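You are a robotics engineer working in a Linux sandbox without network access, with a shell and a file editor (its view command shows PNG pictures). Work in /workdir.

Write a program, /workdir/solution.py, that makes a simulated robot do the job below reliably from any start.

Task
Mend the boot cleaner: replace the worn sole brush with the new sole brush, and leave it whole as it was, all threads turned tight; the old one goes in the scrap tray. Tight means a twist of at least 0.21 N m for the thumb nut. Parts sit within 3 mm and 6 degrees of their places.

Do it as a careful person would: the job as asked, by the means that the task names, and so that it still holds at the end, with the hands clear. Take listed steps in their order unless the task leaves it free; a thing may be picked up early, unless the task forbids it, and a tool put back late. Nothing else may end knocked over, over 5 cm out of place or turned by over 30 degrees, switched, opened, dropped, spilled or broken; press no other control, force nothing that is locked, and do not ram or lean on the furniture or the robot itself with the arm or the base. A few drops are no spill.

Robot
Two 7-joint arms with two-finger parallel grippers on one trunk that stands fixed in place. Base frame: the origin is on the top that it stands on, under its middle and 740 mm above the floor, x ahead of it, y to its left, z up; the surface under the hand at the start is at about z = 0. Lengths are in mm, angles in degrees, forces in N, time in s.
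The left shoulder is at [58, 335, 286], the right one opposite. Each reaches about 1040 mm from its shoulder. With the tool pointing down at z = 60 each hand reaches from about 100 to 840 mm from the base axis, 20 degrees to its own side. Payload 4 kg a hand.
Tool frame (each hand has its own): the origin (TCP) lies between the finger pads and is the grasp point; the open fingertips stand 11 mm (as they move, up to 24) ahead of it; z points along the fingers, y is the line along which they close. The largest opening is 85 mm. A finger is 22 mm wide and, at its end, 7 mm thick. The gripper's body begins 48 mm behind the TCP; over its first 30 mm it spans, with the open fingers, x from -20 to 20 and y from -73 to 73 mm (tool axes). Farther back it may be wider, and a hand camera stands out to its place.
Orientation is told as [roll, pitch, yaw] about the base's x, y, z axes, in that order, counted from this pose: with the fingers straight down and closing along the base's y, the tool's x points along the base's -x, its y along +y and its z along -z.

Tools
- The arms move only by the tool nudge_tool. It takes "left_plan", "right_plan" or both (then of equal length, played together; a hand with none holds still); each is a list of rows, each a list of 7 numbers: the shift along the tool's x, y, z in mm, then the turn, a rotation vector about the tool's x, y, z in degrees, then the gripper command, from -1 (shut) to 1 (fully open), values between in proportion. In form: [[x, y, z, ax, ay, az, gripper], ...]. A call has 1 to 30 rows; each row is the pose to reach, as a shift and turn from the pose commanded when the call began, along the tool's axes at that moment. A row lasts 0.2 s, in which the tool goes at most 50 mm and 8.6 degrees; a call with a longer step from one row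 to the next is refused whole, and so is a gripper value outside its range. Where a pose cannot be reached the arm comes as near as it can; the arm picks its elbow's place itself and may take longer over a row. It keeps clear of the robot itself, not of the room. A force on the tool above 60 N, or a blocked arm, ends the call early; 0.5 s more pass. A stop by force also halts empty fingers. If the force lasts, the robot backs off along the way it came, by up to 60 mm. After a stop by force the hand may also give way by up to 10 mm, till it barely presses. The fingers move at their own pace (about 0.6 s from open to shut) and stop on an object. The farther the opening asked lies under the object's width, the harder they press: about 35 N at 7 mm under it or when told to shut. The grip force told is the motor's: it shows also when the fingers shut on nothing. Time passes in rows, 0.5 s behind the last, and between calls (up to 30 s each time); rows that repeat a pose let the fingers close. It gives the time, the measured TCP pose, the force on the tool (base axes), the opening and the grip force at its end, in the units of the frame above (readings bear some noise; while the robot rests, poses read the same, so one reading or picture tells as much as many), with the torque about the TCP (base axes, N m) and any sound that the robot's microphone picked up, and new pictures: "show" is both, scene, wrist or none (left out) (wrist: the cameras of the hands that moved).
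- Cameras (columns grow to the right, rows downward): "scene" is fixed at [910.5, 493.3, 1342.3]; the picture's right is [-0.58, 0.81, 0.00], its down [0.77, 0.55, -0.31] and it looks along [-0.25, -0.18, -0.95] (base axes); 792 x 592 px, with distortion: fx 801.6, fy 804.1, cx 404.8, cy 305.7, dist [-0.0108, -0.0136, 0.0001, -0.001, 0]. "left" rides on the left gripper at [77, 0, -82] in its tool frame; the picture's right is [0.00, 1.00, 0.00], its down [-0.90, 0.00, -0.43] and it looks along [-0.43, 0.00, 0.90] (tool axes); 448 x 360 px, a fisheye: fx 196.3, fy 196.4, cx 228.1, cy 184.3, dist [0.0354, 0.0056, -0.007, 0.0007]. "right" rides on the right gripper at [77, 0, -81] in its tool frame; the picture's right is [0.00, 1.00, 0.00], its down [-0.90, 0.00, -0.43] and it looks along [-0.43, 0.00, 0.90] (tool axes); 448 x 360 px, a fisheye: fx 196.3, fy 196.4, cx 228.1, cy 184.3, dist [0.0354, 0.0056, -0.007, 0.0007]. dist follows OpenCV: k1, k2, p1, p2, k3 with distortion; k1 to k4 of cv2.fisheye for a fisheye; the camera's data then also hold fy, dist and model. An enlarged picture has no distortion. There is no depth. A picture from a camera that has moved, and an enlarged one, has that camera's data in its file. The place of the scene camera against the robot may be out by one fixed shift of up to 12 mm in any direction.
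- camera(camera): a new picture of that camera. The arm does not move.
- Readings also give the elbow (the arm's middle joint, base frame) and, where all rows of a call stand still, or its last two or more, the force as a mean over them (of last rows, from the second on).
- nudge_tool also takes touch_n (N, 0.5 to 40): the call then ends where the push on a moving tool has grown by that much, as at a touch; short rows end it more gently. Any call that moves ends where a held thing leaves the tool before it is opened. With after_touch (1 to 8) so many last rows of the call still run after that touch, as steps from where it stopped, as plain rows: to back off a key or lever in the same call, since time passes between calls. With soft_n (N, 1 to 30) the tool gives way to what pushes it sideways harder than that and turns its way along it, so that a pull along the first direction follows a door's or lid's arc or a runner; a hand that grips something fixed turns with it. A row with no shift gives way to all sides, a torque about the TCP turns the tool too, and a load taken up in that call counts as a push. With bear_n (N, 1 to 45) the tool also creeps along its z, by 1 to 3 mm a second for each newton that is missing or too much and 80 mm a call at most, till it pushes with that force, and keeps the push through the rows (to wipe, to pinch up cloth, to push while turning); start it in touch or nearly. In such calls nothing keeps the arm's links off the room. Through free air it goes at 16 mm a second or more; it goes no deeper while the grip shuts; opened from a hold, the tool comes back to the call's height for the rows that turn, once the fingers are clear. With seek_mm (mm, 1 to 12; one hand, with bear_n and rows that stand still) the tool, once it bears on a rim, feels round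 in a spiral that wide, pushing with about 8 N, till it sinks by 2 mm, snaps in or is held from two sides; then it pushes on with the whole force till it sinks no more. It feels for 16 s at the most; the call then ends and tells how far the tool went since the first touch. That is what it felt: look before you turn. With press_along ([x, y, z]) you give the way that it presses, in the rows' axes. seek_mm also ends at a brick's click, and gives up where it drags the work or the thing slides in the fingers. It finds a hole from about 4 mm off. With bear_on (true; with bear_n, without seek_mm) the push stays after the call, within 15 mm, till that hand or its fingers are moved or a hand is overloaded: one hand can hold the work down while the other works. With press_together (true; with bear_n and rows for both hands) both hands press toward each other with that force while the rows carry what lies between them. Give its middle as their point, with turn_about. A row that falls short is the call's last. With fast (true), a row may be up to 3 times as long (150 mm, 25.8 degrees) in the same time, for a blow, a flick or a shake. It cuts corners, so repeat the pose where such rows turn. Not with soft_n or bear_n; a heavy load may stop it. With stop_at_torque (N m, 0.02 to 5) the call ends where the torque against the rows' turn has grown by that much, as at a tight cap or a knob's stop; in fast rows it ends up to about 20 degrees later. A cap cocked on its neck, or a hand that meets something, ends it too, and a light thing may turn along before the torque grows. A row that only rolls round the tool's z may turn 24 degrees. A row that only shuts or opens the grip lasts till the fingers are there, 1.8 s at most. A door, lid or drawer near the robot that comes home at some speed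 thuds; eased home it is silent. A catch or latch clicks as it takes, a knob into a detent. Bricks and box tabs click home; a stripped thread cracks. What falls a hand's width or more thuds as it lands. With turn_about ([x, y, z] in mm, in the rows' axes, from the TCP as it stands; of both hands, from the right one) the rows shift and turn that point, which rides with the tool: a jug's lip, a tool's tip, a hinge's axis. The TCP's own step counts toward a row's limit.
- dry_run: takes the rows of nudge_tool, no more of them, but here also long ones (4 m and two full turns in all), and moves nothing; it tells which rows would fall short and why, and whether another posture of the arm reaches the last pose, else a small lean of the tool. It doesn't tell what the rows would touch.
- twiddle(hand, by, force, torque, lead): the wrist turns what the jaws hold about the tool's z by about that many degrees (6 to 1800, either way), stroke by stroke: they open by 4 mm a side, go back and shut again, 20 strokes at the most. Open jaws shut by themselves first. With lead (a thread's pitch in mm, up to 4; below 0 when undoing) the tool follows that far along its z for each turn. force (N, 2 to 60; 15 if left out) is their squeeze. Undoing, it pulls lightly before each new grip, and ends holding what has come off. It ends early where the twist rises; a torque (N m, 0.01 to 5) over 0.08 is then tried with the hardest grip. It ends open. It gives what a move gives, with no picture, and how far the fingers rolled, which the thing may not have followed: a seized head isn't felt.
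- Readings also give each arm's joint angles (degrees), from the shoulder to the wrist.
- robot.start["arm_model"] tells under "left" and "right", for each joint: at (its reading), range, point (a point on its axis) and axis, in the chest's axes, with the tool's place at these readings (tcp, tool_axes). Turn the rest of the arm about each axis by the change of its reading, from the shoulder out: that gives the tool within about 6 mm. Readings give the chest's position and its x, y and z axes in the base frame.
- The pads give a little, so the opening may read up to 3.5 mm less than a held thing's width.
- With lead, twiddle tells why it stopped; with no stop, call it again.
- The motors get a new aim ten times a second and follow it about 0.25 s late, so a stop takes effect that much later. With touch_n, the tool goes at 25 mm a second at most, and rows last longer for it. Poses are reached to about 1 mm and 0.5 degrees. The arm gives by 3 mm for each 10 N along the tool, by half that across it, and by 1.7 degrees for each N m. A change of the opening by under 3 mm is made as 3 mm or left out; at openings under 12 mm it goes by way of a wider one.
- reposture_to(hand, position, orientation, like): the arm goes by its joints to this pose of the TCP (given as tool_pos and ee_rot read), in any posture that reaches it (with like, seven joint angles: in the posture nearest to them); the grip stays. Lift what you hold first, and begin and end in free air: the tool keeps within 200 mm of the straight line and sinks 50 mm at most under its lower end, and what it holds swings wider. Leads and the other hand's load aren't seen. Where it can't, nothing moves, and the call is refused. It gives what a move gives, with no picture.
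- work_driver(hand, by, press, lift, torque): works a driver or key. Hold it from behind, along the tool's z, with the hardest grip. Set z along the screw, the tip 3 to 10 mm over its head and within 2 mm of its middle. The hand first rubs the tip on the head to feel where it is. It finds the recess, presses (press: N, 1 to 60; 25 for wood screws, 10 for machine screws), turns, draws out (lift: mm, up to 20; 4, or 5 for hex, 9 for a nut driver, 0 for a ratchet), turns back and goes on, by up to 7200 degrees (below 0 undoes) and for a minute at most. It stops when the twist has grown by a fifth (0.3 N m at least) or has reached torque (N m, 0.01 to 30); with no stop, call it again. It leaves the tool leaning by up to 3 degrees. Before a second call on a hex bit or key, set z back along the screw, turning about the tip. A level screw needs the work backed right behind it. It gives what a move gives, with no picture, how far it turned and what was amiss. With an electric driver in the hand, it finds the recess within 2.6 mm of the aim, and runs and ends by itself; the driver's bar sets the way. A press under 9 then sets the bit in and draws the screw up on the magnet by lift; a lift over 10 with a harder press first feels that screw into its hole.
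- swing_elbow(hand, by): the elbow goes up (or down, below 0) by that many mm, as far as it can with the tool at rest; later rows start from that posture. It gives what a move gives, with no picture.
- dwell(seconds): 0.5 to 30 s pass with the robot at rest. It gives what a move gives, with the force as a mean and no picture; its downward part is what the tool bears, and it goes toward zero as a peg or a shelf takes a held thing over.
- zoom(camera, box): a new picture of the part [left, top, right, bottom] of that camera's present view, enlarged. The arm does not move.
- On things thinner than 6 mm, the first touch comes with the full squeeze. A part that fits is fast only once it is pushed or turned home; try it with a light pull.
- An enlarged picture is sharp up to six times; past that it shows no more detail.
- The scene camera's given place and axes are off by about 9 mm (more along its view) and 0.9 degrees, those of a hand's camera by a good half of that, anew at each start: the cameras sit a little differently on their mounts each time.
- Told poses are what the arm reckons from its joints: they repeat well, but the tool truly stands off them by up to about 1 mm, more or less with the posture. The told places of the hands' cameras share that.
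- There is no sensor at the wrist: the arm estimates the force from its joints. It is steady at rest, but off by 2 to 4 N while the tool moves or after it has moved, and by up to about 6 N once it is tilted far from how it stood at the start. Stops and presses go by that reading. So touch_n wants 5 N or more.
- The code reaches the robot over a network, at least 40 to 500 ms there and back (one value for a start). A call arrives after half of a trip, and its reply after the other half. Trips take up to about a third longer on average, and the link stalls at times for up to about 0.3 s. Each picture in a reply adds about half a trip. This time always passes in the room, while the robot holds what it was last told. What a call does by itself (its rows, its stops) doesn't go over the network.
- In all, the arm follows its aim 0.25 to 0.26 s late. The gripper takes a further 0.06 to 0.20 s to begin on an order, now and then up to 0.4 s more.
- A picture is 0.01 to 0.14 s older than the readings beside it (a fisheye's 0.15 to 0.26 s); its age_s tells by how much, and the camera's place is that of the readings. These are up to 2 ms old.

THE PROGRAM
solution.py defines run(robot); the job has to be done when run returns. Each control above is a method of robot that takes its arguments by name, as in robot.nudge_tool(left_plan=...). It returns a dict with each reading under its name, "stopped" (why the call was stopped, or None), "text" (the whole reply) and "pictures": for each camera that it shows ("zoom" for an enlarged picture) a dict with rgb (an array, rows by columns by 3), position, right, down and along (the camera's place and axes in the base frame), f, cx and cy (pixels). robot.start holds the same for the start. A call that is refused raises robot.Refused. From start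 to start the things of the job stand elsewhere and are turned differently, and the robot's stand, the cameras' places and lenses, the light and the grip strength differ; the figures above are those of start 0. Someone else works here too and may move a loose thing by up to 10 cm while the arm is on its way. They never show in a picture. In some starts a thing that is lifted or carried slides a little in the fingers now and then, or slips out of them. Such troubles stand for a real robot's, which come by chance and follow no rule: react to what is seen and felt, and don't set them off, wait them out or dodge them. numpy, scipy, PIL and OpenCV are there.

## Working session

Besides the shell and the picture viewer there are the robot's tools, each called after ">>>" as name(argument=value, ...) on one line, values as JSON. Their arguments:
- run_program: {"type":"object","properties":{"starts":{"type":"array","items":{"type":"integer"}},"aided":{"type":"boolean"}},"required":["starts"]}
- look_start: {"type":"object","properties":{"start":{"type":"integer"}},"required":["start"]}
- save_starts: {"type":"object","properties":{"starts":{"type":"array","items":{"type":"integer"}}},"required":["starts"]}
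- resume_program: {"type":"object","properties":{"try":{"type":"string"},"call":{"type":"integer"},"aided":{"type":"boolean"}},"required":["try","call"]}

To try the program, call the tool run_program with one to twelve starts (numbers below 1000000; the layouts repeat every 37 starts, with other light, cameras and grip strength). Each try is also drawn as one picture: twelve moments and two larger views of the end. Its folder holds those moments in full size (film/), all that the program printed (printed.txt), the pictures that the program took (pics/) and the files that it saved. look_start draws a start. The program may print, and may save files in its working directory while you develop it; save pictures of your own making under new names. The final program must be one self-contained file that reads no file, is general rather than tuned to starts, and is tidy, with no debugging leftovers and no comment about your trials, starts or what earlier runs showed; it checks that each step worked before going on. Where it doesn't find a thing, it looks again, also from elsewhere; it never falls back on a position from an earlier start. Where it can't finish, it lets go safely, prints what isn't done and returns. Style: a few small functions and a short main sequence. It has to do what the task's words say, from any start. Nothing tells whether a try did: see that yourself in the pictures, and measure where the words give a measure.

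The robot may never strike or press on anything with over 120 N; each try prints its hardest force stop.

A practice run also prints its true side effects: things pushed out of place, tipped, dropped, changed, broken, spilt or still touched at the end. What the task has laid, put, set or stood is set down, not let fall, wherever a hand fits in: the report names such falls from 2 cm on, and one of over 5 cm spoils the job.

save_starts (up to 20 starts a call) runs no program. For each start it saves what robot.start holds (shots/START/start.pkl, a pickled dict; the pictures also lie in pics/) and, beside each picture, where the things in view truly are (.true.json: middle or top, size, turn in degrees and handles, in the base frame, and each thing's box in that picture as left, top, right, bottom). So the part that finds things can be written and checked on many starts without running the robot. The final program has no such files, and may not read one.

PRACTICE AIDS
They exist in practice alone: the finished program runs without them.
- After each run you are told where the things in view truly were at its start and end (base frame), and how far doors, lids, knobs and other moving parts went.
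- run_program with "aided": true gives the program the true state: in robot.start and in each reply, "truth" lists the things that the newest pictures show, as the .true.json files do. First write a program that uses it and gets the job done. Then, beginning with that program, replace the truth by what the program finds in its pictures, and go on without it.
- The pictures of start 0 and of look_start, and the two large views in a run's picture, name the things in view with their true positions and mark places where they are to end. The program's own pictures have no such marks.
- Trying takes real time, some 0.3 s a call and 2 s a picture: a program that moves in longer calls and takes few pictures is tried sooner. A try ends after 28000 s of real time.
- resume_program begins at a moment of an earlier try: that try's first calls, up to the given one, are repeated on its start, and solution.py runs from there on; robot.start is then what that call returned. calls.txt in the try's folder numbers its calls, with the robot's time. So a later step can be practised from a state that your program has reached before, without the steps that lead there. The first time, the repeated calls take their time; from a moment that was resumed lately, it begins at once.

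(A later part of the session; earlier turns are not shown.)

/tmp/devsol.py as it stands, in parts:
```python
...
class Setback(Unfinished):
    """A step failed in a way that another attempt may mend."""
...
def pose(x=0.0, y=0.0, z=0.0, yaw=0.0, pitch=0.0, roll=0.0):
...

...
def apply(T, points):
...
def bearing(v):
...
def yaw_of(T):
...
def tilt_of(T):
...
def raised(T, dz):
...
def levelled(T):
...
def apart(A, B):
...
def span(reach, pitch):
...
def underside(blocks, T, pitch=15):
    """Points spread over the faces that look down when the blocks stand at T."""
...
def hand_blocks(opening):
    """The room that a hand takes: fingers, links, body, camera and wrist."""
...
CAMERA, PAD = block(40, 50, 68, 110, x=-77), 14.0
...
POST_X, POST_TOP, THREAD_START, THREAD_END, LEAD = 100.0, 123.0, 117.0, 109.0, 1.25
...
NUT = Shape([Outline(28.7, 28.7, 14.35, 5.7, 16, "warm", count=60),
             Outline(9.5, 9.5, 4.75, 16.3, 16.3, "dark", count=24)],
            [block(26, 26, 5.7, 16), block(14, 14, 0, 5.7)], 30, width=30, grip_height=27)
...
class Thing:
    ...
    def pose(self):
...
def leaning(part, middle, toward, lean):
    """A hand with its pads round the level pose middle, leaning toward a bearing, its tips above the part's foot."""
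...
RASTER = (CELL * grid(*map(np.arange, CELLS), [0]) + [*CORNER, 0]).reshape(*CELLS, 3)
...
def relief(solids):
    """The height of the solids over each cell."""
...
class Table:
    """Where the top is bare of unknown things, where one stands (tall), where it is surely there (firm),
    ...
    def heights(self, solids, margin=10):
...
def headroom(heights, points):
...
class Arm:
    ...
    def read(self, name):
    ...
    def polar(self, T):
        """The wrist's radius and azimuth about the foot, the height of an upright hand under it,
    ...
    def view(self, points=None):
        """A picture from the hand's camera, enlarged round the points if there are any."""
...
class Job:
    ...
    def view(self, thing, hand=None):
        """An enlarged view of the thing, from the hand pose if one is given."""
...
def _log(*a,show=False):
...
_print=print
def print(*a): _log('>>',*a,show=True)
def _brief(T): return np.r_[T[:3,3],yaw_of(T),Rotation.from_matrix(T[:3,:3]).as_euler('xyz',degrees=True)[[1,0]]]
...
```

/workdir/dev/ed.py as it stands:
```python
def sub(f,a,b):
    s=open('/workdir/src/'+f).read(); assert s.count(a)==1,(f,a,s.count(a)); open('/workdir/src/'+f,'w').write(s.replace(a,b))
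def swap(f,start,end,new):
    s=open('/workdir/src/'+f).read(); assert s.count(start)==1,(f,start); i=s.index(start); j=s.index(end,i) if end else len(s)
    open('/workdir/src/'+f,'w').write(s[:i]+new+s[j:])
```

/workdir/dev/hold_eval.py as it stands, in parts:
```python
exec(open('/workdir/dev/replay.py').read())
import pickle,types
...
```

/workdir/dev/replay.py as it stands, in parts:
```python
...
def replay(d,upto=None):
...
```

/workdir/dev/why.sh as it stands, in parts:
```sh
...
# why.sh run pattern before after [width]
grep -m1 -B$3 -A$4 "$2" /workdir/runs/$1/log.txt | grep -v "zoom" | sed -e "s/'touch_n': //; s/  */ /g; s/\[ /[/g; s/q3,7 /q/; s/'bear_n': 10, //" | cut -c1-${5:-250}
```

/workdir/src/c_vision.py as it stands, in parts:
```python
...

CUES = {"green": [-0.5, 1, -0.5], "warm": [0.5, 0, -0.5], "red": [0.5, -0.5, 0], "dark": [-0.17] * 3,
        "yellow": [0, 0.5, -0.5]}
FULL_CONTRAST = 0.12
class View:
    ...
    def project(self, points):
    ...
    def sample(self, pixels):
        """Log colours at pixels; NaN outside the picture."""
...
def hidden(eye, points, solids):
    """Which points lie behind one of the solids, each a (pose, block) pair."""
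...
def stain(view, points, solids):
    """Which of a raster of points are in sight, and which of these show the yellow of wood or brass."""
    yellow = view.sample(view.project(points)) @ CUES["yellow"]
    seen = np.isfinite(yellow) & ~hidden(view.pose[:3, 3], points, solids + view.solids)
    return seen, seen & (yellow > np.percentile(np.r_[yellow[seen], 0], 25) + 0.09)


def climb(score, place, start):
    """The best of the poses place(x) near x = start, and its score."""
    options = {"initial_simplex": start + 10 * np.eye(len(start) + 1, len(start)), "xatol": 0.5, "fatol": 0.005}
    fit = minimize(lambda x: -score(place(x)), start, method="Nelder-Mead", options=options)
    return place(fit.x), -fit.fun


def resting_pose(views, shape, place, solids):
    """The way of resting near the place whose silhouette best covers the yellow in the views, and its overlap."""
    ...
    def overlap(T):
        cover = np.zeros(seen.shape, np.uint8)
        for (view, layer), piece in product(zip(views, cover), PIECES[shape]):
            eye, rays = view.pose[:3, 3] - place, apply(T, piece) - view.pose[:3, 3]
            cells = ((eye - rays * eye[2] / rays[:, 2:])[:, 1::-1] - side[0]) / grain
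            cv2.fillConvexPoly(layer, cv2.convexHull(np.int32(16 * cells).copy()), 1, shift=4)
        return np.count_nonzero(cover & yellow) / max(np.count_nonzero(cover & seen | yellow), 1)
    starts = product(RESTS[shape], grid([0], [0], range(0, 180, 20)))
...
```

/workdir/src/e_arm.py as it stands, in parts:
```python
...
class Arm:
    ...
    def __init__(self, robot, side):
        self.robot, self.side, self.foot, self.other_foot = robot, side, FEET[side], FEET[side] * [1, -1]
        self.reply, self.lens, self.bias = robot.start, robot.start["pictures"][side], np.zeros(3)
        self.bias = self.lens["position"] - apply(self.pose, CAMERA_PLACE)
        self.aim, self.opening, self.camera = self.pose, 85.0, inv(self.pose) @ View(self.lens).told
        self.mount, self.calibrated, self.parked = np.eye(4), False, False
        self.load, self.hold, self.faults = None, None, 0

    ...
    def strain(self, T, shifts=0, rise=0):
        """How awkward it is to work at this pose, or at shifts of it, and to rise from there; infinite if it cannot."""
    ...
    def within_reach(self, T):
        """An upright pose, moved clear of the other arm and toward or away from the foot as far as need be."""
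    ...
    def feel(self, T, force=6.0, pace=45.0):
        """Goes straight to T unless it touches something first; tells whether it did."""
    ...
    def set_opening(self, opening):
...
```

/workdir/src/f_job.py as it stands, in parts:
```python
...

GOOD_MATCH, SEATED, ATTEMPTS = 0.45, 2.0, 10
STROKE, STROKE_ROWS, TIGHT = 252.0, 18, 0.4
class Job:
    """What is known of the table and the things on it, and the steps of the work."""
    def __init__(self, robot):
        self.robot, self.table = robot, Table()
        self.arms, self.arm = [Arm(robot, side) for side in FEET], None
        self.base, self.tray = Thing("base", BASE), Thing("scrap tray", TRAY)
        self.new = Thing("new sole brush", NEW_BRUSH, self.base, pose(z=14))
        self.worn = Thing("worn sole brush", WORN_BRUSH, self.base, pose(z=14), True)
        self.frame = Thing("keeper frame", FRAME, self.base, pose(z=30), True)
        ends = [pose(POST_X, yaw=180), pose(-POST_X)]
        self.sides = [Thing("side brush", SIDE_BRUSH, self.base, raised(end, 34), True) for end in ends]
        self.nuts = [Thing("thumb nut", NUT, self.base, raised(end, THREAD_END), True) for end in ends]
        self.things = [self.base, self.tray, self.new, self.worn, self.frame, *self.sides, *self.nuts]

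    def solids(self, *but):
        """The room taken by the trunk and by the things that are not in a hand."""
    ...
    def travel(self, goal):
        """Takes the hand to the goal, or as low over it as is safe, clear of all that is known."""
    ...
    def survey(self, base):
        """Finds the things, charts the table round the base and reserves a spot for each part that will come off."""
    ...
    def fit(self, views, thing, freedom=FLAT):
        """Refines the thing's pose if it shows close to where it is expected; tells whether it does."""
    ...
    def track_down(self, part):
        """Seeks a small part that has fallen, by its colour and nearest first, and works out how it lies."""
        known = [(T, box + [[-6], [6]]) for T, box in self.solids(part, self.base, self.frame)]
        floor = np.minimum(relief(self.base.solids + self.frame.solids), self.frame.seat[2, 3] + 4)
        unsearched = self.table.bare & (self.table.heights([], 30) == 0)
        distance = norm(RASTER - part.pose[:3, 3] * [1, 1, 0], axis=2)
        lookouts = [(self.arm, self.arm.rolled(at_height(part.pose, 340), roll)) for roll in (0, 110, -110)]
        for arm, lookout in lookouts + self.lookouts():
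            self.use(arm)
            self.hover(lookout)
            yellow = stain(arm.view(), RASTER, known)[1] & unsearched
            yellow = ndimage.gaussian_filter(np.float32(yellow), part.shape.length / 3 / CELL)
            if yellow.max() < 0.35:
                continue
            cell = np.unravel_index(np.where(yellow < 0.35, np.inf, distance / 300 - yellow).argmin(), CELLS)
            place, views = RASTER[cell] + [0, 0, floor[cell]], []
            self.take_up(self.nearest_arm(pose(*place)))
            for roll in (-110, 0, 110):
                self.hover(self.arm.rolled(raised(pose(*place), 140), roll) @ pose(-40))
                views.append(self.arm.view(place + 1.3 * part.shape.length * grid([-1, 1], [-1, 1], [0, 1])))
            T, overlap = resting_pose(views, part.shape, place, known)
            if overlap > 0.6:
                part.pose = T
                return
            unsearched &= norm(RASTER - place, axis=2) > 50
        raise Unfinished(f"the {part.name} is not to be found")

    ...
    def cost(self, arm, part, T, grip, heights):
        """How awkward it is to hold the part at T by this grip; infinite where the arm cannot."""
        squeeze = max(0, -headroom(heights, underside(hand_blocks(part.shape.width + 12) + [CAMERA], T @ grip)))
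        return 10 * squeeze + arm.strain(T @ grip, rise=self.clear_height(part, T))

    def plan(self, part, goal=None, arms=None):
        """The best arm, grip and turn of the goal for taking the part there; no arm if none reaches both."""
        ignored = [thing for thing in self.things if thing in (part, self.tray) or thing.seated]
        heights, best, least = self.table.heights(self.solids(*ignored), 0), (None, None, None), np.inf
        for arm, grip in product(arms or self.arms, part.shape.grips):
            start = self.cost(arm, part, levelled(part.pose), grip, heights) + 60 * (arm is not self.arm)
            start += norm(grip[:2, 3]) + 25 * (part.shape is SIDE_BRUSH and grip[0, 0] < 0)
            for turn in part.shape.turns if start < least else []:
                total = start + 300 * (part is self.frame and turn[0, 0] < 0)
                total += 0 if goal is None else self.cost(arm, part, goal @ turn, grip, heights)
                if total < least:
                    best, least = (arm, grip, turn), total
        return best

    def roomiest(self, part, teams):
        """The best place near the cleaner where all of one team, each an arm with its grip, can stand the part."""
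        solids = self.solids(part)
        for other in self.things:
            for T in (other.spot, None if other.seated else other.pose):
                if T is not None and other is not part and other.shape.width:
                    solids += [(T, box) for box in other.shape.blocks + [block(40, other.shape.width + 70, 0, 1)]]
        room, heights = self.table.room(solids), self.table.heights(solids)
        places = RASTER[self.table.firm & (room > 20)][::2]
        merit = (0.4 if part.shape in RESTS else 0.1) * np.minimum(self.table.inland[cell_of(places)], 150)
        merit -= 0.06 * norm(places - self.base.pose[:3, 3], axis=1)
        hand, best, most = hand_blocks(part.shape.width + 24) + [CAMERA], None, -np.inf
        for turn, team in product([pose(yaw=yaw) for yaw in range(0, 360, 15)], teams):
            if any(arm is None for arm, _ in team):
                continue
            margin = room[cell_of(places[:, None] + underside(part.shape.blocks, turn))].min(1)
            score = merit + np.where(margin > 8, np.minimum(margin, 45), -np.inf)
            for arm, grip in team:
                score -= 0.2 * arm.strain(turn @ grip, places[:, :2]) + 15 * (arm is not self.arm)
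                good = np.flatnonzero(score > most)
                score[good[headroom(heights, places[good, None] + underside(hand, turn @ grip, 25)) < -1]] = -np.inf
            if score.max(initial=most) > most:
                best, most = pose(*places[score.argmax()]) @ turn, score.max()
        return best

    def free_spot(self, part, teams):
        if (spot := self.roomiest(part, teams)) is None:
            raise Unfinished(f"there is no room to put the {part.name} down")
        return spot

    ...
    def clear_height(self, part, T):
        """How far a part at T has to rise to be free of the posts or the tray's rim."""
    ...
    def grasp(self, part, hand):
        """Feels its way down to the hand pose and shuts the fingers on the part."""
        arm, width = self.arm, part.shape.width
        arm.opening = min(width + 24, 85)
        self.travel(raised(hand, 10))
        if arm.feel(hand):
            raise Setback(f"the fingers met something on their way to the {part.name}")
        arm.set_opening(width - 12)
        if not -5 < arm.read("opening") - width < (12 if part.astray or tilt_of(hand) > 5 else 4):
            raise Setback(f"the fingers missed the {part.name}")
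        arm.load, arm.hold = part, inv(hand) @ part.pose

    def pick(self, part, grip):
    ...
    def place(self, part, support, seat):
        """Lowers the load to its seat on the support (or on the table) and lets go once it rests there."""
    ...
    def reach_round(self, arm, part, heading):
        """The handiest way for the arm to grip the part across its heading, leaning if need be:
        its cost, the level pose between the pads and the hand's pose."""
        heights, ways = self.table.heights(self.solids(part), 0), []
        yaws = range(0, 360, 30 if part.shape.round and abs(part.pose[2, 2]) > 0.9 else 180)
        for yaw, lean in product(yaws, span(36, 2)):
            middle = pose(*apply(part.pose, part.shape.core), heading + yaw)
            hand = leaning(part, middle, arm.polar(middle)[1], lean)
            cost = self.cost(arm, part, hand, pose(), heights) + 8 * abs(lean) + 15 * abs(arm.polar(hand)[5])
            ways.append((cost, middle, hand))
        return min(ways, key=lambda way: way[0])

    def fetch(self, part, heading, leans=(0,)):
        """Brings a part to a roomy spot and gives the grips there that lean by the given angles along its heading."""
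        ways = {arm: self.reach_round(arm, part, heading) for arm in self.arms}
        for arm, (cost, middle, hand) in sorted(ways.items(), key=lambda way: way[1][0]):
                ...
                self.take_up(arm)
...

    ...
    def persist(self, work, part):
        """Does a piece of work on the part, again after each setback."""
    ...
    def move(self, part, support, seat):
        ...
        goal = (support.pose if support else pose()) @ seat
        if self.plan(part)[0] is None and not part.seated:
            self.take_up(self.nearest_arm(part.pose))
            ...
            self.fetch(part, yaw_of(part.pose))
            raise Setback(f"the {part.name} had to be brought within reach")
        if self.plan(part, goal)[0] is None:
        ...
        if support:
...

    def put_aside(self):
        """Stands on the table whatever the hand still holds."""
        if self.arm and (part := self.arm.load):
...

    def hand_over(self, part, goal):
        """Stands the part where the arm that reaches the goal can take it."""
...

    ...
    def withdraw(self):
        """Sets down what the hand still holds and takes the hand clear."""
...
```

```bash
cd /workdir; cat > /tmp/e.py <<'E'
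exec(open('/workdir/dev/ed.py').read())
swap('c_vision.py','    yellow = view.sample(view.project(points)) @','def climb','''    red, green, blue = np.moveaxis(view.sample(view.project(points)), -1, 0)
    yellow = np.minimum(red, green) - blue
    seen = np.isfinite(yellow) & ~hidden(view.pose[:3, 3], points, solids + view.solids)
    return seen, seen & (yellow > np.percentile(np.r_[yellow[seen], 0], 25) + 0.18) & (yellow > red - green - 0.04)


''')
sub('c_vision.py','''CUES = {"green": [-0.5, 1, -0.5], "warm": [0.5, 0, -0.5], "red": [0.5, -0.5, 0], "dark": [-0.17] * 3,
        "yellow": [0, 0.5, -0.5]}''','''CUES = {"green": [-0.5, 1, -0.5], "warm": [0.5, 0, -0.5], "red": [0.5, -0.5, 0], "dark": [-0.17] * 3}''')
E
OMP_NUM_THREADS=1 python3 dev/stray_eval.py > /tmp/s0.txt & sleep 5; python3 /tmp/e.py; time OMP_NUM_THREADS=1 python3 dev/stray_eval.py > /tmp/s1.txt; wait; paste -d'\n' /tmp/s0.txt; echo; cat /tmp/s1.txt
```

```text
1 023_start16 nut old t90 0.70 new t90 0.85 dp 4.6 da 178
7 023_start16 nut old t90 0.71 new t90 0.86 dp 4.0 da 177
11 023_start16 side old t56 0.75 new t85 0.90 dp 8.8 da 29
12 023_start16 side old t90 0.82 new t90 0.90 dp 12.6 da 27
13 023_start16 side old t90 0.81 new t90 0.90 dp 11.3 da 30
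14 023_start16 side old t90 0.81 new t90 0.90 dp 13.4 da 29
16 023_start16 side old t90 0.82 new t90 0.91 dp 12.0 da 26
17 023_start16 side old t90 0.75 new t90 0.90 dp 7.4 da 17
18 023_start16 side old t0 0.87 new t0 0.89 dp 2.3 da 0
20 023_start16 side old t90 0.79 new t80 0.92 dp 9.9 da 26
71 025_start9 side old t79 0.77 new t75 0.92 dp 2.8 da 5
88 026_start4 nut old t0 0.37 new t12 0.84 dp 2.3 da 12
89 026_start4 nut old t0 0.00 new t0 0.00 dp 0.0 da 0
90 026_start4 nut old t0 0.00 new t0 0.00 dp 0.0 da 0
91 026_start4 nut old t90 0.44 new t0 0.00 dp 20.6 da 90
92 026_start4 nut old t0 0.00 new t0 0.00 dp 0.0 da 0
127 028_start2 side old t99 0.84 new t93 0.84 dp 3.9 da 6
131 028_start2 side old t102 0.83 new t117 0.81 dp 2.8 da 16
133 028_start2 side old t90 0.77 new t107 0.77 dp 4.0 da 17
same 58

1 023_start16 nut old t90 0.70 new t90 0.85 dp 4.6 da 179
7 023_start16 nut old t90 0.71 new t90 0.86 dp 4.0 da 177
11 023_start16 side old t56 0.75 new t84 0.90 dp 9.0 da 28
12 023_start16 side old t90 0.82 new t90 0.91 dp 12.7 da 27
13 023_start16 side old t90 0.81 new t90 0.90 dp 11.3 da 29
14 023_start16 side old t90 0.81 new t90 0.90 dp 13.4 da 29
16 023_start16 side old t90 0.82 new t90 0.90 dp 12.0 da 26
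17 023_start16 side old t90 0.75 new t90 0.90 dp 7.2 da 16
18 023_start16 side old t0 0.87 new t0 0.90 dp 2.3 da 0
20 023_start16 side old t90 0.79 new t81 0.92 dp 10.5 da 26
71 025_start9 side old t79 0.77 new t75 0.92 dp 2.4 da 5
88 026_start4 nut old t0 0.37 new t9 0.83 dp 2.1 da 9
89 026_start4 nut old t0 0.00 new t0 0.00 dp 0.0 da 0
90 026_start4 nut old t0 0.00 new t0 0.00 dp 0.0 da 0
91 026_start4 nut old t90 0.44 new t0 0.00 dp 20.6 da 90
92 026_start4 nut old t0 0.00 new t0 0.00 dp 0.0 da 0
127 028_start2 side old t99 0.84 new t95 0.85 dp 4.6 da 5
130 028_start2 side old t96 0.83 new t97 0.83 dp 2.2 da 1
131 028_start2 side old t102 0.83 new t115 0.81 dp 2.8 da 14
133 028_start2 side old t90 0.77 new t106 0.76 dp 4.0 da 16
same 57
real	0m47.953s
user	1m32.866s
sys	0m1.162s
```

```bash
cd /workdir; cat > /tmp/e.py <<'E'
exec(open('/workdir/dev/ed.py').read())
f='f_job.py'
swap(f,'        known = [(T, box + [[-6], [6]]) for T, box in self.solids(part, self.base','        unsearched = self.table.bare','''        dull = [self.base, self.frame, self.worn] + [self.new] * self.new.seated
        ground = [(T, box) for thing in dull for T, box in thing.solids if box[1, 2] < POST_TOP]
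        known = ground + [(T, box + [[-6], [6]]) for T, box in self.solids(part, *dull)]
        floor = relief(ground)
        surface = np.dstack([RASTER[..., :2], floor + 5])
''')
sub(f,'yellow = stain(arm.view(), RASTER, known)[1]','yellow = stain(arm.view(), surface, known)[1]')
sub(f,'place, views = RASTER[cell] + [0, 0, floor[cell]], []','place, views, off = surface[cell], [], norm(RASTER - RASTER[cell], axis=2)')
sub(f,'''            T, overlap = resting_pose(views, part.shape, place, known)
''','''            fits = [resting_pose(views, part.shape, np.r_[place[:2], z], known) for z in np.unique(floor[off < 20])]
            T, overlap = max(fits, key=lambda fit: fit[1])
''')
sub(f,'unsearched &= norm(RASTER - place, axis=2) > 50','unsearched &= off > 50')
sub('c_vision.py','''        return np.count_nonzero(cover & yellow) / max(np.count_nonzero(cover & seen | yellow), 1)''','''        doubt = 1 + 0.15 * np.count_nonzero(cover & ~seen)
        return np.count_nonzero(cover & yellow) / (np.count_nonzero(cover & seen | yellow) + doubt)''')
# planning
swap(f,'        squeeze = max(0, -headroom(heights, underside(hand_blocks(part.shape.width + 12)','    def plan','''        hand = T @ grip
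        squeeze = max(0, -headroom(heights, underside(hand_blocks(part.shape.width + 12) + [CAMERA], hand)))
        snags = sum(apart(hand, snag) < 8 and abs(hand[:3, 1] @ snag[:3, 1]) > 0.8 for snag in self.snags)
        return 10 * squeeze + 150 * snags + arm.strain(hand, rise=self.clear_height(part, T))

''')
sub(f,'''        for arm, grip in product(arms or self.arms, part.shape.grips):
            start = self.cost(arm, part, levelled(part.pose), grip, heights) + 60''','''        around = heights if part.seated else self.table.heights(self.solids(part), 0)
        for arm, grip in product(arms or self.arms, part.shape.grips):
            start = self.cost(arm, part, levelled(part.pose), grip, around) + 60''')
sub(f,'''        self.robot, self.table = robot, Table()''','''        self.robot, self.table, self.snags = robot, Table(), []''')
sub(f,'''        arm.opening = min(width + 24, 85)
        self.travel(raised(hand, 10))
        if arm.feel(hand):
''','''        arm.opening = min(width + (14 if len(self.snags) % 2 else 24), 85)
        self.travel(raised(hand, 10))
        if arm.feel(hand):
            self.snags.append(hand)
''')
sub(f,'''        arm.load, arm.hold = part, inv(hand) @ part.pose
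''','''        arm.load, arm.hold, arm.origin = part, inv(hand) @ part.pose, None if part.seated else part.pose
        self.snags = []
''')
sub('e_arm.py','self.load, self.hold, self.faults = None, None, 0','self.load, self.hold, self.origin, self.faults = None, None, None, 0')
sub(f,'norm(places - self.base.pose[:3, 3], axis=1)','norm(places - (self.base.pose @ part.seat)[:3, 3], axis=1)')
sub(f,'''    def roomiest(self, part, teams):
        """The best place near the cleaner where all of one team, each an arm with its grip, can stand the part."""''','''    def roomiest(self, part, teams, otherwise=None):
        """The best place near its seat where all of one team, each an arm with its grip, can stand the part."""''')
sub(f,'+ [CAMERA], None, -np.inf','+ [CAMERA], otherwise, -np.inf')
sub(f,'''    def free_spot(self, part, teams):
        if (spot := self.roomiest(part, teams)) is None:''','''    def free_spot(self, part, teams, otherwise=None):
        if (spot := self.roomiest(part, teams, otherwise)) is None:''')
swap(f,'        """Stands on the table whatever the hand still holds."""','    def hand_over','''        """Stands on the table whatever the hand still holds; for want of room, back where it stood."""
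        if (arm := self.arm) and (part := arm.load):
            self.place(part, None, self.free_spot(part, [[(arm, levelled(inv(arm.hold)))]], arm.origin))

''')
E
python3 /tmp/e.py; OMP_NUM_THREADS=1 python3 dev/stray_eval.py > /tmp/s2.txt; diff /tmp/s1.txt /tmp/s2.txt | grep '^>' 
cat > dev/x_drop2.py <<'E'
_rng=np.random.default_rng(_STOP); _left={NUT:3}; _place=Job.place; ATTEMPTS=20
def _drop(s,part,support,seat):
    arm=s.arm
    if _left.get(part.shape) and not support:
        _left[part.shape]-=1
        at=s.base.pose@pose(_rng.uniform(-45,45),_rng.choice([0,0,55,-55])+_rng.uniform(-10,10))
        s.travel(arm.within_reach(pose(*at[:2,3],70,yaw_of(arm.aim))))
        _log('DROP',part.name); arm.set_opening(60); arm.load=None; part.astray=True
        raise Setback('drop '+part.name[:4])
    _place(s,part,support,seat)
Job.place=_drop
def run(robot):
    global _rng; _rng=np.random.default_rng(_STOP+int(abs(robot.start['truth'][0]['centre'][0])))
    job=Job(robot); job.survey(job.base)
    try: job.persist(job.take_off,job.nuts[0])
    except (Unfinished,robot.Refused) as e: print('FAILED',e)
    job.withdraw()
E
python3 dev/build.py stop=2001 extra=dev/x_drop2.py
```

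```text
> 11 023_start16 side old t56 0.75 new t84 0.90 dp 8.7 da 28
> 12 023_start16 side old t90 0.82 new t90 0.90 dp 12.7 da 27
> 13 023_start16 side old t90 0.81 new t90 0.90 dp 11.8 da 30
> 16 023_start16 side old t90 0.82 new t90 0.91 dp 12.0 da 26
> 17 023_start16 side old t90 0.75 new t90 0.90 dp 7.4 da 17
> 20 023_start16 side old t90 0.79 new t81 0.90 dp 12.1 da 26
> 127 028_start2 side old t99 0.84 new t93 0.77 dp 4.2 da 6
> 129 028_start2 side old t98 0.83 new t95 0.75 dp 3.5 da 2
> 130 028_start2 side old t96 0.83 new t97 0.74 dp 0.7 da 1
> 131 028_start2 side old t102 0.83 new t116 0.70 dp 1.6 da 15
> 133 028_start2 side old t90 0.77 new t90 0.64 dp 1.3 da 7
> same 58
```

>>> run_program(starts=[33,3,20,30], aided=true)

```text
start 33: the program ran to its end; ended at 474 s after 198 calls; force stops 0; side effects: none; picture: runs/032_start33/film.png
truly, at the start (base frame, mm): boot cleaner base middle [227.0, -8.0, 62.0], turned 56.0 degrees; keeper frame middle [227.0, -8.0, 42.0], turned 56.0 degrees; new sole brush middle [283.0, 314.0, 20.0], turned -45.0 degrees; side brush middle [177.0, -81.0, 71.0], turned 56.0 degrees; side brush middle [276.0, 66.0, 71.0], turned -124.0 degrees; thumb nut middle [171.0, -91.0, 117.0], turned 56.0 degrees; thumb nut middle [282.0, 76.0, 117.0], turned 56.0 degrees; worn sole brush middle [227.0, -8.0, 34.0], turned 56.0 degrees; scrap top [325.0, -330.0, 4.0], turned 90.0 degrees; scrap tray middle [325.0, -330.0, 15.0], turned 90.0 degrees
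truly, at the end (base frame, mm): boot cleaner base middle [227.0, -8.0, 62.0], turned 56.0 degrees; keeper frame middle [227.0, -8.0, 42.0], turned 56.0 degrees; new sole brush middle [283.0, 314.0, 20.0], turned -45.0 degrees; side brush middle [178.0, -81.0, 71.0], turned 56.0 degrees; side brush middle [276.0, 66.0, 72.0], turned -124.0 degrees; thumb nut middle [171.0, -91.0, 117.0], turned 56.0 degrees; thumb nut middle [258.0, -54.0, 22.0], turned 58.0 degrees; worn sole brush middle [227.0, -8.0, 34.0], turned 56.0 degrees; scrap top [325.0, -330.0, 4.0], turned 90.0 degrees; scrap tray middle [325.0, -330.0, 15.0], turned 90.0 degrees
>> drop thum; trying again
>> drop thum; trying again
>> the fingers met something on their way to the thumb nut; trying again
>> the fingers met something on their way to the thumb nut; trying again
>> the fingers met something on their way to the thumb nut; trying again
>> the fingers met something on their way to the thumb nut; trying again
>> the fingers met something on their way to the thumb nut; trying again
>> the fingers met something on their way to the thumb nut; trying again
>> the fingers met something on their way to the thumb nut; trying again
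>> the fingers met something on their way to the thumb nut; trying again
>> the fingers met something on their way to the thumb nut; trying again
>> the fingers met something on their way to the thumb nut; trying again
>> the fingers met something on their way to the thumb nut; trying again
>> the fingers met something on their way to the thumb nut; trying again
>> the fingers met something on their way to the thumb nut; trying again
>> the fingers met something on their way to the thumb nut; trying again
>> the fingers met something on their way to the thumb nut; trying again
>> the fingers met something on their way to the thumb nut; trying again
>> FAILED the thumb nut could not be brought to its place
calls 198 time 473.7 cpu 21

start 3: the program ran to its end; ended at 796 s after 301 calls; force stops 0; side effects: none; picture: runs/032_start3/film.png
truly, at the start (base frame, mm): boot cleaner base middle [481.0, 171.0, 62.0], turned -135.0 degrees; keeper frame middle [481.0, 171.0, 42.0], turned -135.0 degrees; new sole brush middle [236.0, 179.0, 20.0], turned 113.0 degrees; side brush middle [543.0, 234.0, 71.0], turned -135.0 degrees; side brush middle [419.0, 109.0, 71.0], turned 45.0 degrees; thumb nut middle [551.0, 243.0, 117.0], turned -135.0 degrees; thumb nut middle [411.0, 100.0, 117.0], turned -135.0 degrees; worn sole brush middle [481.0, 171.0, 34.0], turned -135.0 degrees; scrap top [780.0, 275.0, 4.0], turned 180.0 degrees; leaflet middle [413.0, -180.0, 133.0], turned 163.0 degrees
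truly, at the end (base frame, mm): boot cleaner base middle [481.0, 172.0, 62.0], turned -135.0 degrees; keeper frame middle [481.0, 172.0, 42.0], turned -135.0 degrees; new sole brush middle [236.0, 179.0, 20.0], turned 113.0 degrees; side brush middle [543.0, 235.0, 72.0], turned -137.0 degrees; side brush middle [419.0, 109.0, 71.0], turned 45.0 degrees; thumb nut middle [442.0, 198.0, 29.0], turned -137.0 degrees; thumb nut middle [411.0, 100.0, 117.0], turned -134.0 degrees; worn sole brush middle [481.0, 172.0, 34.0], turned -135.0 degrees; scrap top [780.0, 275.0, 4.0], turned 180.0 degrees; leaflet middle [413.0, -180.0, 133.0], turned 163.0 degrees; scrap tray middle [780.0, 275.0, 15.0], turned 180.0 degrees
>> drop thum; trying again
>> drop thum; trying again
>> drop thum; trying again
>> the fingers met something on their way to the thumb nut; trying again
>> the fingers met something on their way to the thumb nut; trying again
>> the fingers met something on their way to the thumb nut; trying again
>> the fingers met something on their way to the thumb nut; trying again
>> the fingers met something on their way to the thumb nut; trying again
>> the fingers met something on their way to the thumb nut; trying again
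>> the fingers met something on their way to the thumb nut; trying again
>> the fingers met something on their way to the thumb nut; trying again
>> the fingers met something on their way to the thumb nut; trying again
>> the fingers met something on their way to the thumb nut; trying again
>> the fingers met something on their way to the thumb nut; trying again
>> the fingers met something on their way to the thumb nut; trying again
>> the fingers met something on their way to the thumb nut; trying again
>> the fingers met something on their way to the thumb nut; trying again
>> the fingers met something on their way to the thumb nut; trying again
>> FAILED the thumb nut could not be brought to its place
calls 301 time 796.0 cpu 50

start 20: the program ran to its end; ended at 345 s after 128 calls; force stops 0; side effects: none; picture: runs/032_start20/film.png
truly, at the start (base frame, mm): boot cleaner base middle [501.0, 224.0, 62.0], turned -133.0 degrees; keeper frame middle [501.0, 224.0, 42.0], turned -133.0 degrees; new sole brush middle [238.0, 126.0, 20.0], turned -109.0 degrees; side brush middle [561.0, 289.0, 71.0], turned -133.0 degrees; side brush middle [441.0, 159.0, 71.0], turned 47.0 degrees; thumb nut middle [569.0, 297.0, 117.0], turned -133.0 degrees; thumb nut middle [433.0, 151.0, 117.0], turned -133.0 degrees; worn sole brush middle [501.0, 224.0, 34.0], turned -133.0 degrees; scrap top [780.0, 275.0, 4.0], turned 180.0 degrees; leaflet middle [361.0, -233.0, 133.0], turned -160.0 degrees
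truly, at the end (base frame, mm): boot cleaner base middle [501.0, 224.0, 62.0], turned -133.0 degrees; keeper frame middle [501.0, 224.0, 42.0], turned -133.0 degrees; new sole brush middle [238.0, 126.0, 20.0], turned -109.0 degrees; side brush middle [561.0, 289.0, 72.0], turned -133.0 degrees; side brush middle [441.0, 159.0, 71.0], turned 47.0 degrees; thumb nut middle [617.0, -49.0, 8.0], turned -160.0 degrees; thumb nut middle [433.0, 151.0, 117.0], turned -133.0 degrees; worn sole brush middle [501.0, 224.0, 34.0], turned -133.0 degrees; scrap top [780.0, 275.0, 4.0], turned 180.0 degrees; leaflet middle [361.0, -233.0, 133.0], turned -160.0 degrees; scrap tray middle [780.0, 275.0, 15.0], turned 180.0 degrees
>> drop thum; trying again
>> drop thum; trying again
>> drop thum; trying again
calls 128 time 344.9 cpu 21

start 30: the program ran to its end; ended at 470 s after 190 calls; force stops 0; side effects: none; picture: runs/032_start30/film.png
truly, at the start (base frame, mm): boot cleaner base middle [401.0, 211.0, 62.0], turned -168.0 degrees; keeper frame middle [401.0, 211.0, 42.0], turned -168.0 degrees; new sole brush middle [148.0, 170.0, 20.0], turned 144.0 degrees; side brush middle [487.0, 230.0, 71.0], turned -168.0 degrees; side brush middle [315.0, 192.0, 71.0], turned 12.0 degrees; thumb nut middle [499.0, 233.0, 117.0], turned -168.0 degrees; thumb nut middle [303.0, 190.0, 117.0], turned -168.0 degrees; worn sole brush middle [401.0, 211.0, 34.0], turned -168.0 degrees; scrap top [780.0, 275.0, 4.0], turned 180.0 degrees; leaflet middle [353.0, -186.0, 133.0], turned 170.0 degrees
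truly, at the end (base frame, mm): boot cleaner base middle [401.0, 211.0, 62.0], turned -168.0 degrees; keeper frame middle [401.0, 211.0, 42.0], turned -168.0 degrees; new sole brush middle [148.0, 170.0, 20.0], turned 144.0 degrees; side brush middle [487.0, 230.0, 72.0], turned -166.0 degrees; side brush middle [315.0, 192.0, 71.0], turned 12.0 degrees; thumb nut middle [426.0, 269.0, 22.0], turned -166.0 degrees; thumb nut middle [303.0, 190.0, 117.0], turned -168.0 degrees; worn sole brush middle [401.0, 211.0, 34.0], turned -168.0 degrees; scrap top [780.0, 275.0, 4.0], turned 180.0 degrees; scrap tray middle [780.0, 275.0, 15.0], turned 180.0 degrees
>> drop thum; trying again
>> drop thum; trying again
>> the fingers met something on their way to the thumb nut; trying again
>> the fingers met something on their way to the thumb nut; trying again
>> the fingers met something on their way to the thumb nut; trying again
>> the fingers met something on their way to the thumb nut; trying again
>> the fingers met something on their way to the thumb nut; trying again
>> the fingers met something on their way to the thumb nut; trying again
>> the fingers met something on their way to the thumb nut; trying again
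>> the fingers met something on their way to the thumb nut; trying again
>> the fingers met something on their way to the thumb nut; trying again
>> the fingers met something on their way to the thumb nut; trying again
>> the fingers met something on their way to the thumb nut; trying again
>> the fingers met something on their way to the thumb nut; trying again
>> the fingers met something on their way to the thumb nut; trying again
>> the fingers met something on their way to the thumb nut; trying again
>> the fingers met something on their way to the thumb nut; trying again
>> the fingers met something on their way to the thumb nut; trying again
>> FAILED the thumb nut could not be brought to its place
calls 190 time 469.8 cpu 21
```

```bash
cd /workdir; for s in 33 3 30; do echo == $s; grep -E 'rest |DROP|met some|fit#.*NUT|STOP. touch' runs/032_start$s/log.txt | tail -n +1 | awk '/DROP/{c++} c>=1' | sed -e "s/'touch_n': //; s/  */ /g; s/\[ /[/g" | cut -c1-150 | grep -v '>>' | head -30; done
```

```text
== 33
DROP thumb nut
 rest [195. 35. 8.] tilt 0 yaw 0 xz 0.0 overlap 0.00 | true [([192.0, 38.0, 22.0], 0, 52.0)]
 rest [191.9 39.1 22. ] tilt 0 yaw 9 xz 0.0 overlap 0.86 | true [([192.0, 38.0, 22.0], 0, 52.0)]
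 rest [191. 38.9 29.7] tilt 168 yaw -138 xz -0.2 overlap 0.72 | true [([192.0, 38.0, 22.0], 0, 52.0)]
 fit#78 NUT [190.4 39.8 14. 8.7 0. 0. ] share 0.88
 fit#82 NUT [189.3 41.5 12.9 8.7 0. 0. ] share 0.90
 fit#82 NUT [189.3 41.5 12.8 8.7 0. 0. ] share 0.90
 fit#82 NUT [191.8 40.2 15.9 8.8 3.5 1. ] share 0.88
DROP thumb nut
 rest [256.4 -53.2 23.4] tilt 2 yaw 14 xz 0.0 overlap 0.93 | true [([258.0, -54.0, 22.0], 0, 58.0)]
 rest [255.9 -53.7 30. ] tilt 164 yaw 161 xz -0.1 overlap 0.73 | true [([258.0, -54.0, 22.0], 0, 58.0)]
 fit#98 NUT [256.5 -53.5 15.4 14.4 -1.5 -0.3] share 0.88
 #100 l 3 {6.0} t282.3 p[255.3 -53.7 73.3] r[0. -0.1 134.5] F[0.3 0.1 2. ] Tz0.15 o54.4/0.7 q3,7 -1,-18 ['STOP3 touch']
 fit#104 NUT [256.8 -53.4 15.3 14.4 -1.5 -0.3] share 0.92
 #106 l 2 {6.0} t294.0 p[255.5 -53.7 74.9] r[0.1 -0.1 74.3] F[0.6 0.8 2.2] Tz-0.09 o44.4/0.2 q3,7 -15,30 ['STOP2 touch']
 fit#111 NUT [256.7 -53.5 15.4 14.4 -1.5 -0.3] share 0.86
 #113 l 2 {6.0} t306.9 p[255.5 -53.8 73.2] r[-0.2 0. -165.6] F[-0.4 1.4 0.9] Tz0.05 o54.4/0.2 q3,7 12,-67 ['STOP2 touch']
 fit#117 NUT [256.8 -53.4 15.4 14.4 -1.5 -0.3] share 0.88
 #119 l 2 {6.0} t318.6 p[255.3 -53.4 74.9] r[0. -0.1 134.2] F[0.4 -0.3 1.7] Tz0.09 o44.4/0.0 q3,7 -3,-19 ['STOP2 touch']
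 fit#123 NUT [257. -53.4 15.3 14.4 -1.5 -0.3] share 0.89
 #125 l 2 {6.0} t330.2 p[255.8 -53.6 72.9] r[0.2 -0.2 74.5] F[1.2 0.5 1.8] Tz0.2 o54.8/0.3 q3,7 -17,28 ['STOP2 touch']
 fit#130 NUT [256.9 -53.4 15.4 14.4 -1.5 -0.3] share 0.88
 #132 l 2 {6.0} t343.1 p[255.5 -53.4 74.9] r[-0.3 -0.1 -165.6] F[0.2 0.1 1.9] Tz0.17 o44.9/0.2 q3,7 9,-69 ['STOP1 touch']
 fit#136 NUT [256.8 -53.4 15.4 14.4 -1.5 -0.3] share 0.84
 #138 l 2 {6.0} t355.1 p[255. -53.4 73.5] r[0.1 -0.1 134.3] F[0.4 0.9 1.4] Tz0.02 o54.0/0.5 q3,7 -5,-22 ['STOP2 touch']
 fit#142 NUT [257.1 -53.4 15.3 14.4 -1.5 -0.3] share 0.89
 #144 l 2 {6.0} t366.7 p[255.8 -53.7 75. ] r[0.2 0.1 74.4] F[0. 1.2 1.8] Tz0.09 o43.9/0.2 q3,7 -20,26 ['STOP2 touch']
 fit#149 NUT [256.7 -53.5 15.4 14.4 -1.5 -0.3] share 0.87
 #151 l 2 {6.0} t379.4 p[255.3 -53.9 73.2] r[-0.4 -0.2 -165.7] F[0.5 0.6 2. ] Tz0.11 o54.0/0.5 q3,7 7,-71 ['STOP2 touch']
 fit#155 NUT [256.8 -53.5 15.4 14.4 -1.5 -0.3] share 0.88
== 3
DROP thumb nut
 rest [555. 160. 8.] tilt 0 yaw 0 xz 0.0 overlap 0.00 | true [([546.0, 156.0, 22.0], 0, -140.0)]
 rest [544.3 156.9 22. ] tilt 0 yaw 13 xz 0.0 overlap 0.88 | true [([546.0, 156.0, 22.0], 0, -140.0)]
 rest [548.8 156.3 21.7] tilt 71 yaw 4 xz 0.9 overlap 0.54 | true [([546.0, 156.0, 22.0], 0, -140.0)]
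 fit#74 NUT [545.2 156.5 14. 12.8 0. 0. ] share 0.96
 fit#78 NUT [545.8 155.9 14.5 12.8 0. 0. ] share 0.91
 fit#78 NUT [545.8 155.9 14.5 12.8 0. 0. ] share 0.91
 fit#78 NUT [545.5 156.8 13.9 12.7 -0.6 3.5] share 0.92
DROP thumb nut
 rest [476.5 169.8 60.6] tilt 2 yaw 7 xz 0.0 overlap 0.97 | true [([477.0, 169.0, 62.0], 0, -141.0)]
 fit#94 NUT [477.1 169.9 52.7 6.8 -1.7 -0.4] share 0.89
 fit#98 NUT [478.4 170.2 54. 6.8 -1.7 -0.4] share 0.96
 fit#98 NUT [477.7 170.2 53.8 6.8 0. 0. ] share 0.96
 fit#98 NUT [477.5 170.1 53.6 6.8 0.4 -0.4] share 0.96
DROP thumb nut
 rest [440.1 198. 28.7] tilt 90 yaw 108 xz -1.0 overlap 0.81 | true [([442.0, 198.0, 29.0], 68, -137.0)]
 rest [440.3 199.4 32.2] tilt 164 yaw 8 xz 0.0 overlap 0.60 | true [([442.0, 198.0, 29.0], 68, -137.0)]
 #115 l 2 {6.0} t321.1 p[438.8 201.6 74.3] r[-0.3 0. 120.7] F[-1. -0.5 1.1] Tz-0.05 o54.7/0.9 q3,7 -5,36 ['STOP2 touch']
 rest [440.4 197.6 28.7] tilt 90 yaw 108 xz -1.0 overlap 0.82 | true [([442.0, 198.0, 29.0], 68, -137.0)]
 rest [438.7 201.3 31.6] tilt 118 yaw 174 xz -0.8 overlap 0.70 | true [([442.0, 198.0, 29.0], 68, -137.0)]
 #128 l 2 {6.0} t353.4 p[438.8 201.1 76.2] r[-0.1 0.2 120.1] F[-0.1 0.6 -0.1] Tz0.05 o44.9/0.4 q3,7 -4,38 ['STOP1 touch']
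 rest [440.3 197.9 28.7] tilt 90 yaw 104 xz -1.0 overlap 0.82 | true [([442.0, 198.0, 29.0], 68, -137.0)]
 rest [440.3 199.2 32.1] tilt 169 yaw 88 xz -0.2 overlap 0.59 | true [([442.0, 198.0, 29.0], 68, -137.0)]
 #141 l 2 {6.0} t385.8 p[438.4 201.9 74.4] r[-0.1 -0.1 122.4] F[-0.9 -0.1 0.8] Tz-0.08 o53.7/0.1 q3,7 -3,36 ['STOP1 touch']
 rest [440.6 197.9 28.7] tilt 90 yaw 117 xz -1.0 overlap 0.81 | true [([442.0, 198.0, 29.0], 68, -137.0)]
 rest [439.8 199.1 32.6] tilt 169 yaw -177 xz -0.2 overlap 0.60 | true [([442.0, 198.0, 29.0], 68, -137.0)]
 #154 l 2 {6.0} t417.8 p[437.5 201.9 76. ] r[-0.1 -0.1 119.8] F[-1.3 0. 0.7] Tz0.06 o43.5/0.0 q3,7 -4,38 ['STOP2 touch']
 rest [440.5 197.8 28.7] tilt 90 yaw 63 xz -1.0 overlap 0.82 | true [([442.0, 198.0, 29.0], 68, -137.0)]
 rest [440.5 199.4 31.8] tilt 165 yaw 22 xz -0.0 overlap 0.60 | true [([442.0, 198.0, 29.0], 68, -137.0)]
 #167 l 2 {6.0} t450.1 p[438.7 200.7 74.3] r[-0.2 -0.1 118.7] F[-0.6 1.1 0.6] Tz0.06 o54.4/0.1 q3,7 -3,39 ['STOP1 touch']
== 30
DROP thumb nut
 rest [404.8 202.8 63. ] tilt 0 yaw 8 xz 0.0 overlap 0.71 | true [([404.0, 203.0, 62.0], 0, -169.0)]
 fit#70 NUT [405.1 202.3 55. 7.9 0. 0. ] share 0.89
 fit#74 NUT [405.3 200.9 54.7 7.9 0. 0. ] share 0.92
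 fit#74 NUT [405.3 200.9 54.7 7.9 0. 0. ] share 0.92
 fit#74 NUT [405. 201.5 54.3 7.8 0.5 3. ] share 0.96
DROP thumb nut
 rest [426.7 268.7 22. ] tilt 0 yaw 9 xz 0.0 overlap 0.92 | true [([426.0, 269.0, 22.0], 0, -166.0)]
 rest [426.4 269. 29.1] tilt 172 yaw 95 xz -0.1 overlap 0.71 | true [([426.0, 269.0, 22.0], 0, -166.0)]
 fit#91 NUT [426.2 268.7 14. 9.1 0. 0. ] share 0.78
 #93 l 2 {6.0} t269.3 p[425.4 268.9 74.1] r[0. -0.2 129.3] F[-1.1 0.4 -0.2] Tz-0.07 o54.0/0.0 q3,7 1,42 ['STOP1 touch']
 fit#97 NUT [426.4 268.5 14. 9.1 0. 0. ] share 0.91
 #99 l 2 {6.0} t281.7 p[425.8 268.6 69.6] r[0. 0. -171.] F[-0.6 1.4 -0.3] Tz0.14 o44.0/0.0 q3,7 12,-7 ['STOP2 touch']
 fit#103 NUT [426. 268.9 14. 9.1 0. 0. ] share 0.82
 #105 l 2 {6.0} t292.6 p[425.6 269.1 74.2] r[-0.1 0. 129. ] F[-1. 0.2 0.8] Tz-0.03 o54.0/0.4 q3,7 -1,40 ['STOP1 touch']
 fit#109 NUT [426.5 268.7 14. 9.1 0. 0. ] share 0.93
 #111 l 2 {6.0} t305.1 p[425.4 268.1 69.5] r[0. -0.1 -171.1] F[-1.1 -0.7 0.6] Tz-0.16 o44.0/0.1 q3,7 10,-9 ['STOP2 touch']
 fit#115 NUT [427. 268.7 14. 9.1 0. 0. ] share 0.84
 #117 l 3 {6.0} t317.6 p[426.8 268.9 84.3] r[0.1 0. -111. ] F[-1.1 0.3 1. ] Tz-0.15 o54.0/0.1 q3,7 23,-59 ['STOP2 touch']
 fit#122 NUT [426.2 268.5 14. 9.1 0. 0. ] share 0.84
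 #124 l 2 {6.0} t331.2 p[425.4 268.8 75.8] r[0. -0.1 129. ] F[-0.5 -0.5 1.1] Tz-0.09 o44.0/0.3 q3,7 -4,38 ['STOP1 touch']
 fit#128 NUT [426.6 268.6 14. 9.1 0. 0. ] share 0.91
 #130 l 3 {6.0} t344.2 p[425.7 267.7 73.7] r[-0.1 0. -170.9] F[-2.2 0.6 -0.6] Tz-0.01 o54.0/0.1 q3,7 8,-12 ['STOP3 touch']
 fit#134 NUT [427. 268.6 14. 9.1 0. 0. ] share 0.87
 #136 l 3 {6.0} t356.9 p[426.9 269.5 83.2] r[0. -0.3 -110.8] F[0.2 0. -0.4] Tz-0.15 o44.0/0.1 q3,7 20,-60 ['STOP2 touch']
 fit#141 NUT [426. 268.7 14. 9.1 0. 0. ] share 0.84
 #143 l 2 {6.0} t369.9 p[426.1 268.6 74.1] r[0.2 0.2 129. ] F[-0.1 0.8 2. ] Tz-0.09 o54.0/0.1 q3,7 -6,37 ['STOP1 touch']
 fit#147 NUT [426.5 268.5 14. 9.1 0. 0. ] share 0.93
 #149 l 2 {6.0} t382.0 p[425.9 268.6 69.4] r[0.3 0. -171.2] F[-1.8 1.1 0.1] Tz0.04 o44.0/0.1 q3,7 6,-12 ['STOP2 touch']
 fit#153 NUT [427.2 268.5 14. 9.1 0. 0. ] share 0.87
```

```bash
cd /workdir; cat > /tmp/e.py <<'E'
exec(open('/workdir/dev/ed.py').read())
f='f_job.py'
sub(f,'apart(hand, snag) < 8 and abs(hand[:3, 1] @ snag[:3, 1]) > 0.8','apart(hand, snag) < 3 and abs(hand[:3, 1] @ snag[:3, 1]) > 0.99')
swap(f,'''        """The handiest way for the arm to grip the part across its heading, leaning''','    def fetch','''        """The handiest way for the arm to grip the part across its heading, leaning, askew or off centre if need be:
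        its cost, the level pose round the part's core and the hand's pose."""
        heights, ways = np.mean([self.table.heights(self.solids(part), margin) for margin in (0, 5)], axis=0), []
        yaws = range(0, 360, 30 if part.shape.round and abs(part.pose[2, 2]) > 0.9 else 180)
        for yaw in yaws:
            middle = pose(*apply(part.pose, part.shape.core), heading + yaw)
            hands = [leaning(part, middle, arm.polar(middle)[1], lean) for lean in span(36, 2)]
            hand = min(hands, key=lambda hand: arm.strain(hand) + 8 * tilt_of(hand) + 15 * abs(arm.polar(hand)[5]))
        return min(ways, key=lambda way: way[0])

''') if 0 else None
swap(f,'''        """The handiest way for the arm to grip the part across its heading, leaning''','    def fetch','''        """The handiest way for the arm to grip the part across its heading, leaning, askew or off centre if need be:
        its cost, the level pose round the part's core and the hand's pose."""
        heights, ways = np.mean([self.table.heights(self.solids(part), margin) for margin in (0, 5)], axis=0), []
        yaws = range(0, 360, 30 if part.shape.round and abs(part.pose[2, 2]) > 0.9 else 180)
        for yaw, skew, lean in product(yaws, span(10 * part.shape.round, 10), span(36, 2)):
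            middle = pose(*apply(part.pose, part.shape.core), heading + yaw + skew)
            centred = leaning(part, middle, arm.polar(middle)[1], lean)
            effort = 8 * abs(lean) + 15 * abs(arm.polar(centred)[5]) + abs(skew)
            for shift in span(8, 4) if np.isfinite(arm.strain(centred)) else (0,):
                hand = pose(*shift * middle[:3, 0]) @ centred
                ways.append((self.cost(arm, part, hand, pose(), heights) + effort + 4 * abs(shift), middle, hand))
        return min(ways, key=lambda way: way[0])

''')
sub(f,'''        if self.plan(part)[0] is None and not part.seated:''','''        if not part.seated and (self.plan(part)[0] is None or len(self.snags) > 1):''')
sub(f,'had to be brought within reach','had to be brought to a handier place')
sub(f,'GOOD_MATCH, SEATED, ATTEMPTS = 0.45, 2.0, 10','GOOD_MATCH, SEATED, ATTEMPTS = 0.45, 2.0, 14')
E
python3 /tmp/e.py; cat > /tmp/a.py <<'E'
exec(open('/workdir/dev/replay.py').read())
for d,n,P in (('032_start33',60,pose(256.5,-53.5,14,14.4)),('032_start30',60,pose(426.2,268.7,14,9)),('032_start3',60,pose(440.1,198,28.7,120,90)@pose(z=-8))):
    job=replay(d,n); nut=job.nuts[0]; nut.pose=P; job.arm.load=None
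    for arm in job.arms:
        t=time.process_time(); c,m,h=job.reach_round(arm,nut,bearing(P[:2,2]) if tilt_of(P)>30 else yaw_of(P))
        _print(d,arm.side,round(c),_brief(inv(job.base.pose)@m),_brief(inv(job.base.pose)@h),round(time.process_time()-t,1))
E
python3 /tmp/a.py | grep -v '^>>\|^calls'
```

```text
032_start33 left 76 [-21.1 -53.   27.   88.9   0.    0. ] [-21.4 -61.5  41.   88.9  -1.8  -0.9] 3.0
032_start33 right 91 [-21.1 -53.   27.   88.9   0.    0. ] [-21.1 -57.   41.   88.9   0.    0. ] 3.0
032_start30 left 395 [37.2 51.1 27.  86.8  0.   0. ] [37.6 59.1 41.  86.8  0.   0. ] 3.2
032_start30 right 127 [ 37.2  51.1  27.  -93.2   0.    0. ] [ 37.6  59.1  41.  -93.2   0.    0. ] 2.7
032_start3 left 166 [-8.1 51.9 28.7 84.4  0.   0. ] [-7.8 55.9 42.7 84.4  0.   0. ] 0.6
032_start3 right 172 [ -8.1  51.9  28.7 -95.6   0.    0. ] [ -7.8  55.9  42.7 -95.6   0.    0. ] 0.6
```

```bash
cd /workdir; sed -i 's/ATTEMPTS=20/ATTEMPTS=18/' dev/x_drop2.py; python3 dev/build.py stop=2001 extra=dev/x_drop2.py
```

```text
(no output)
```

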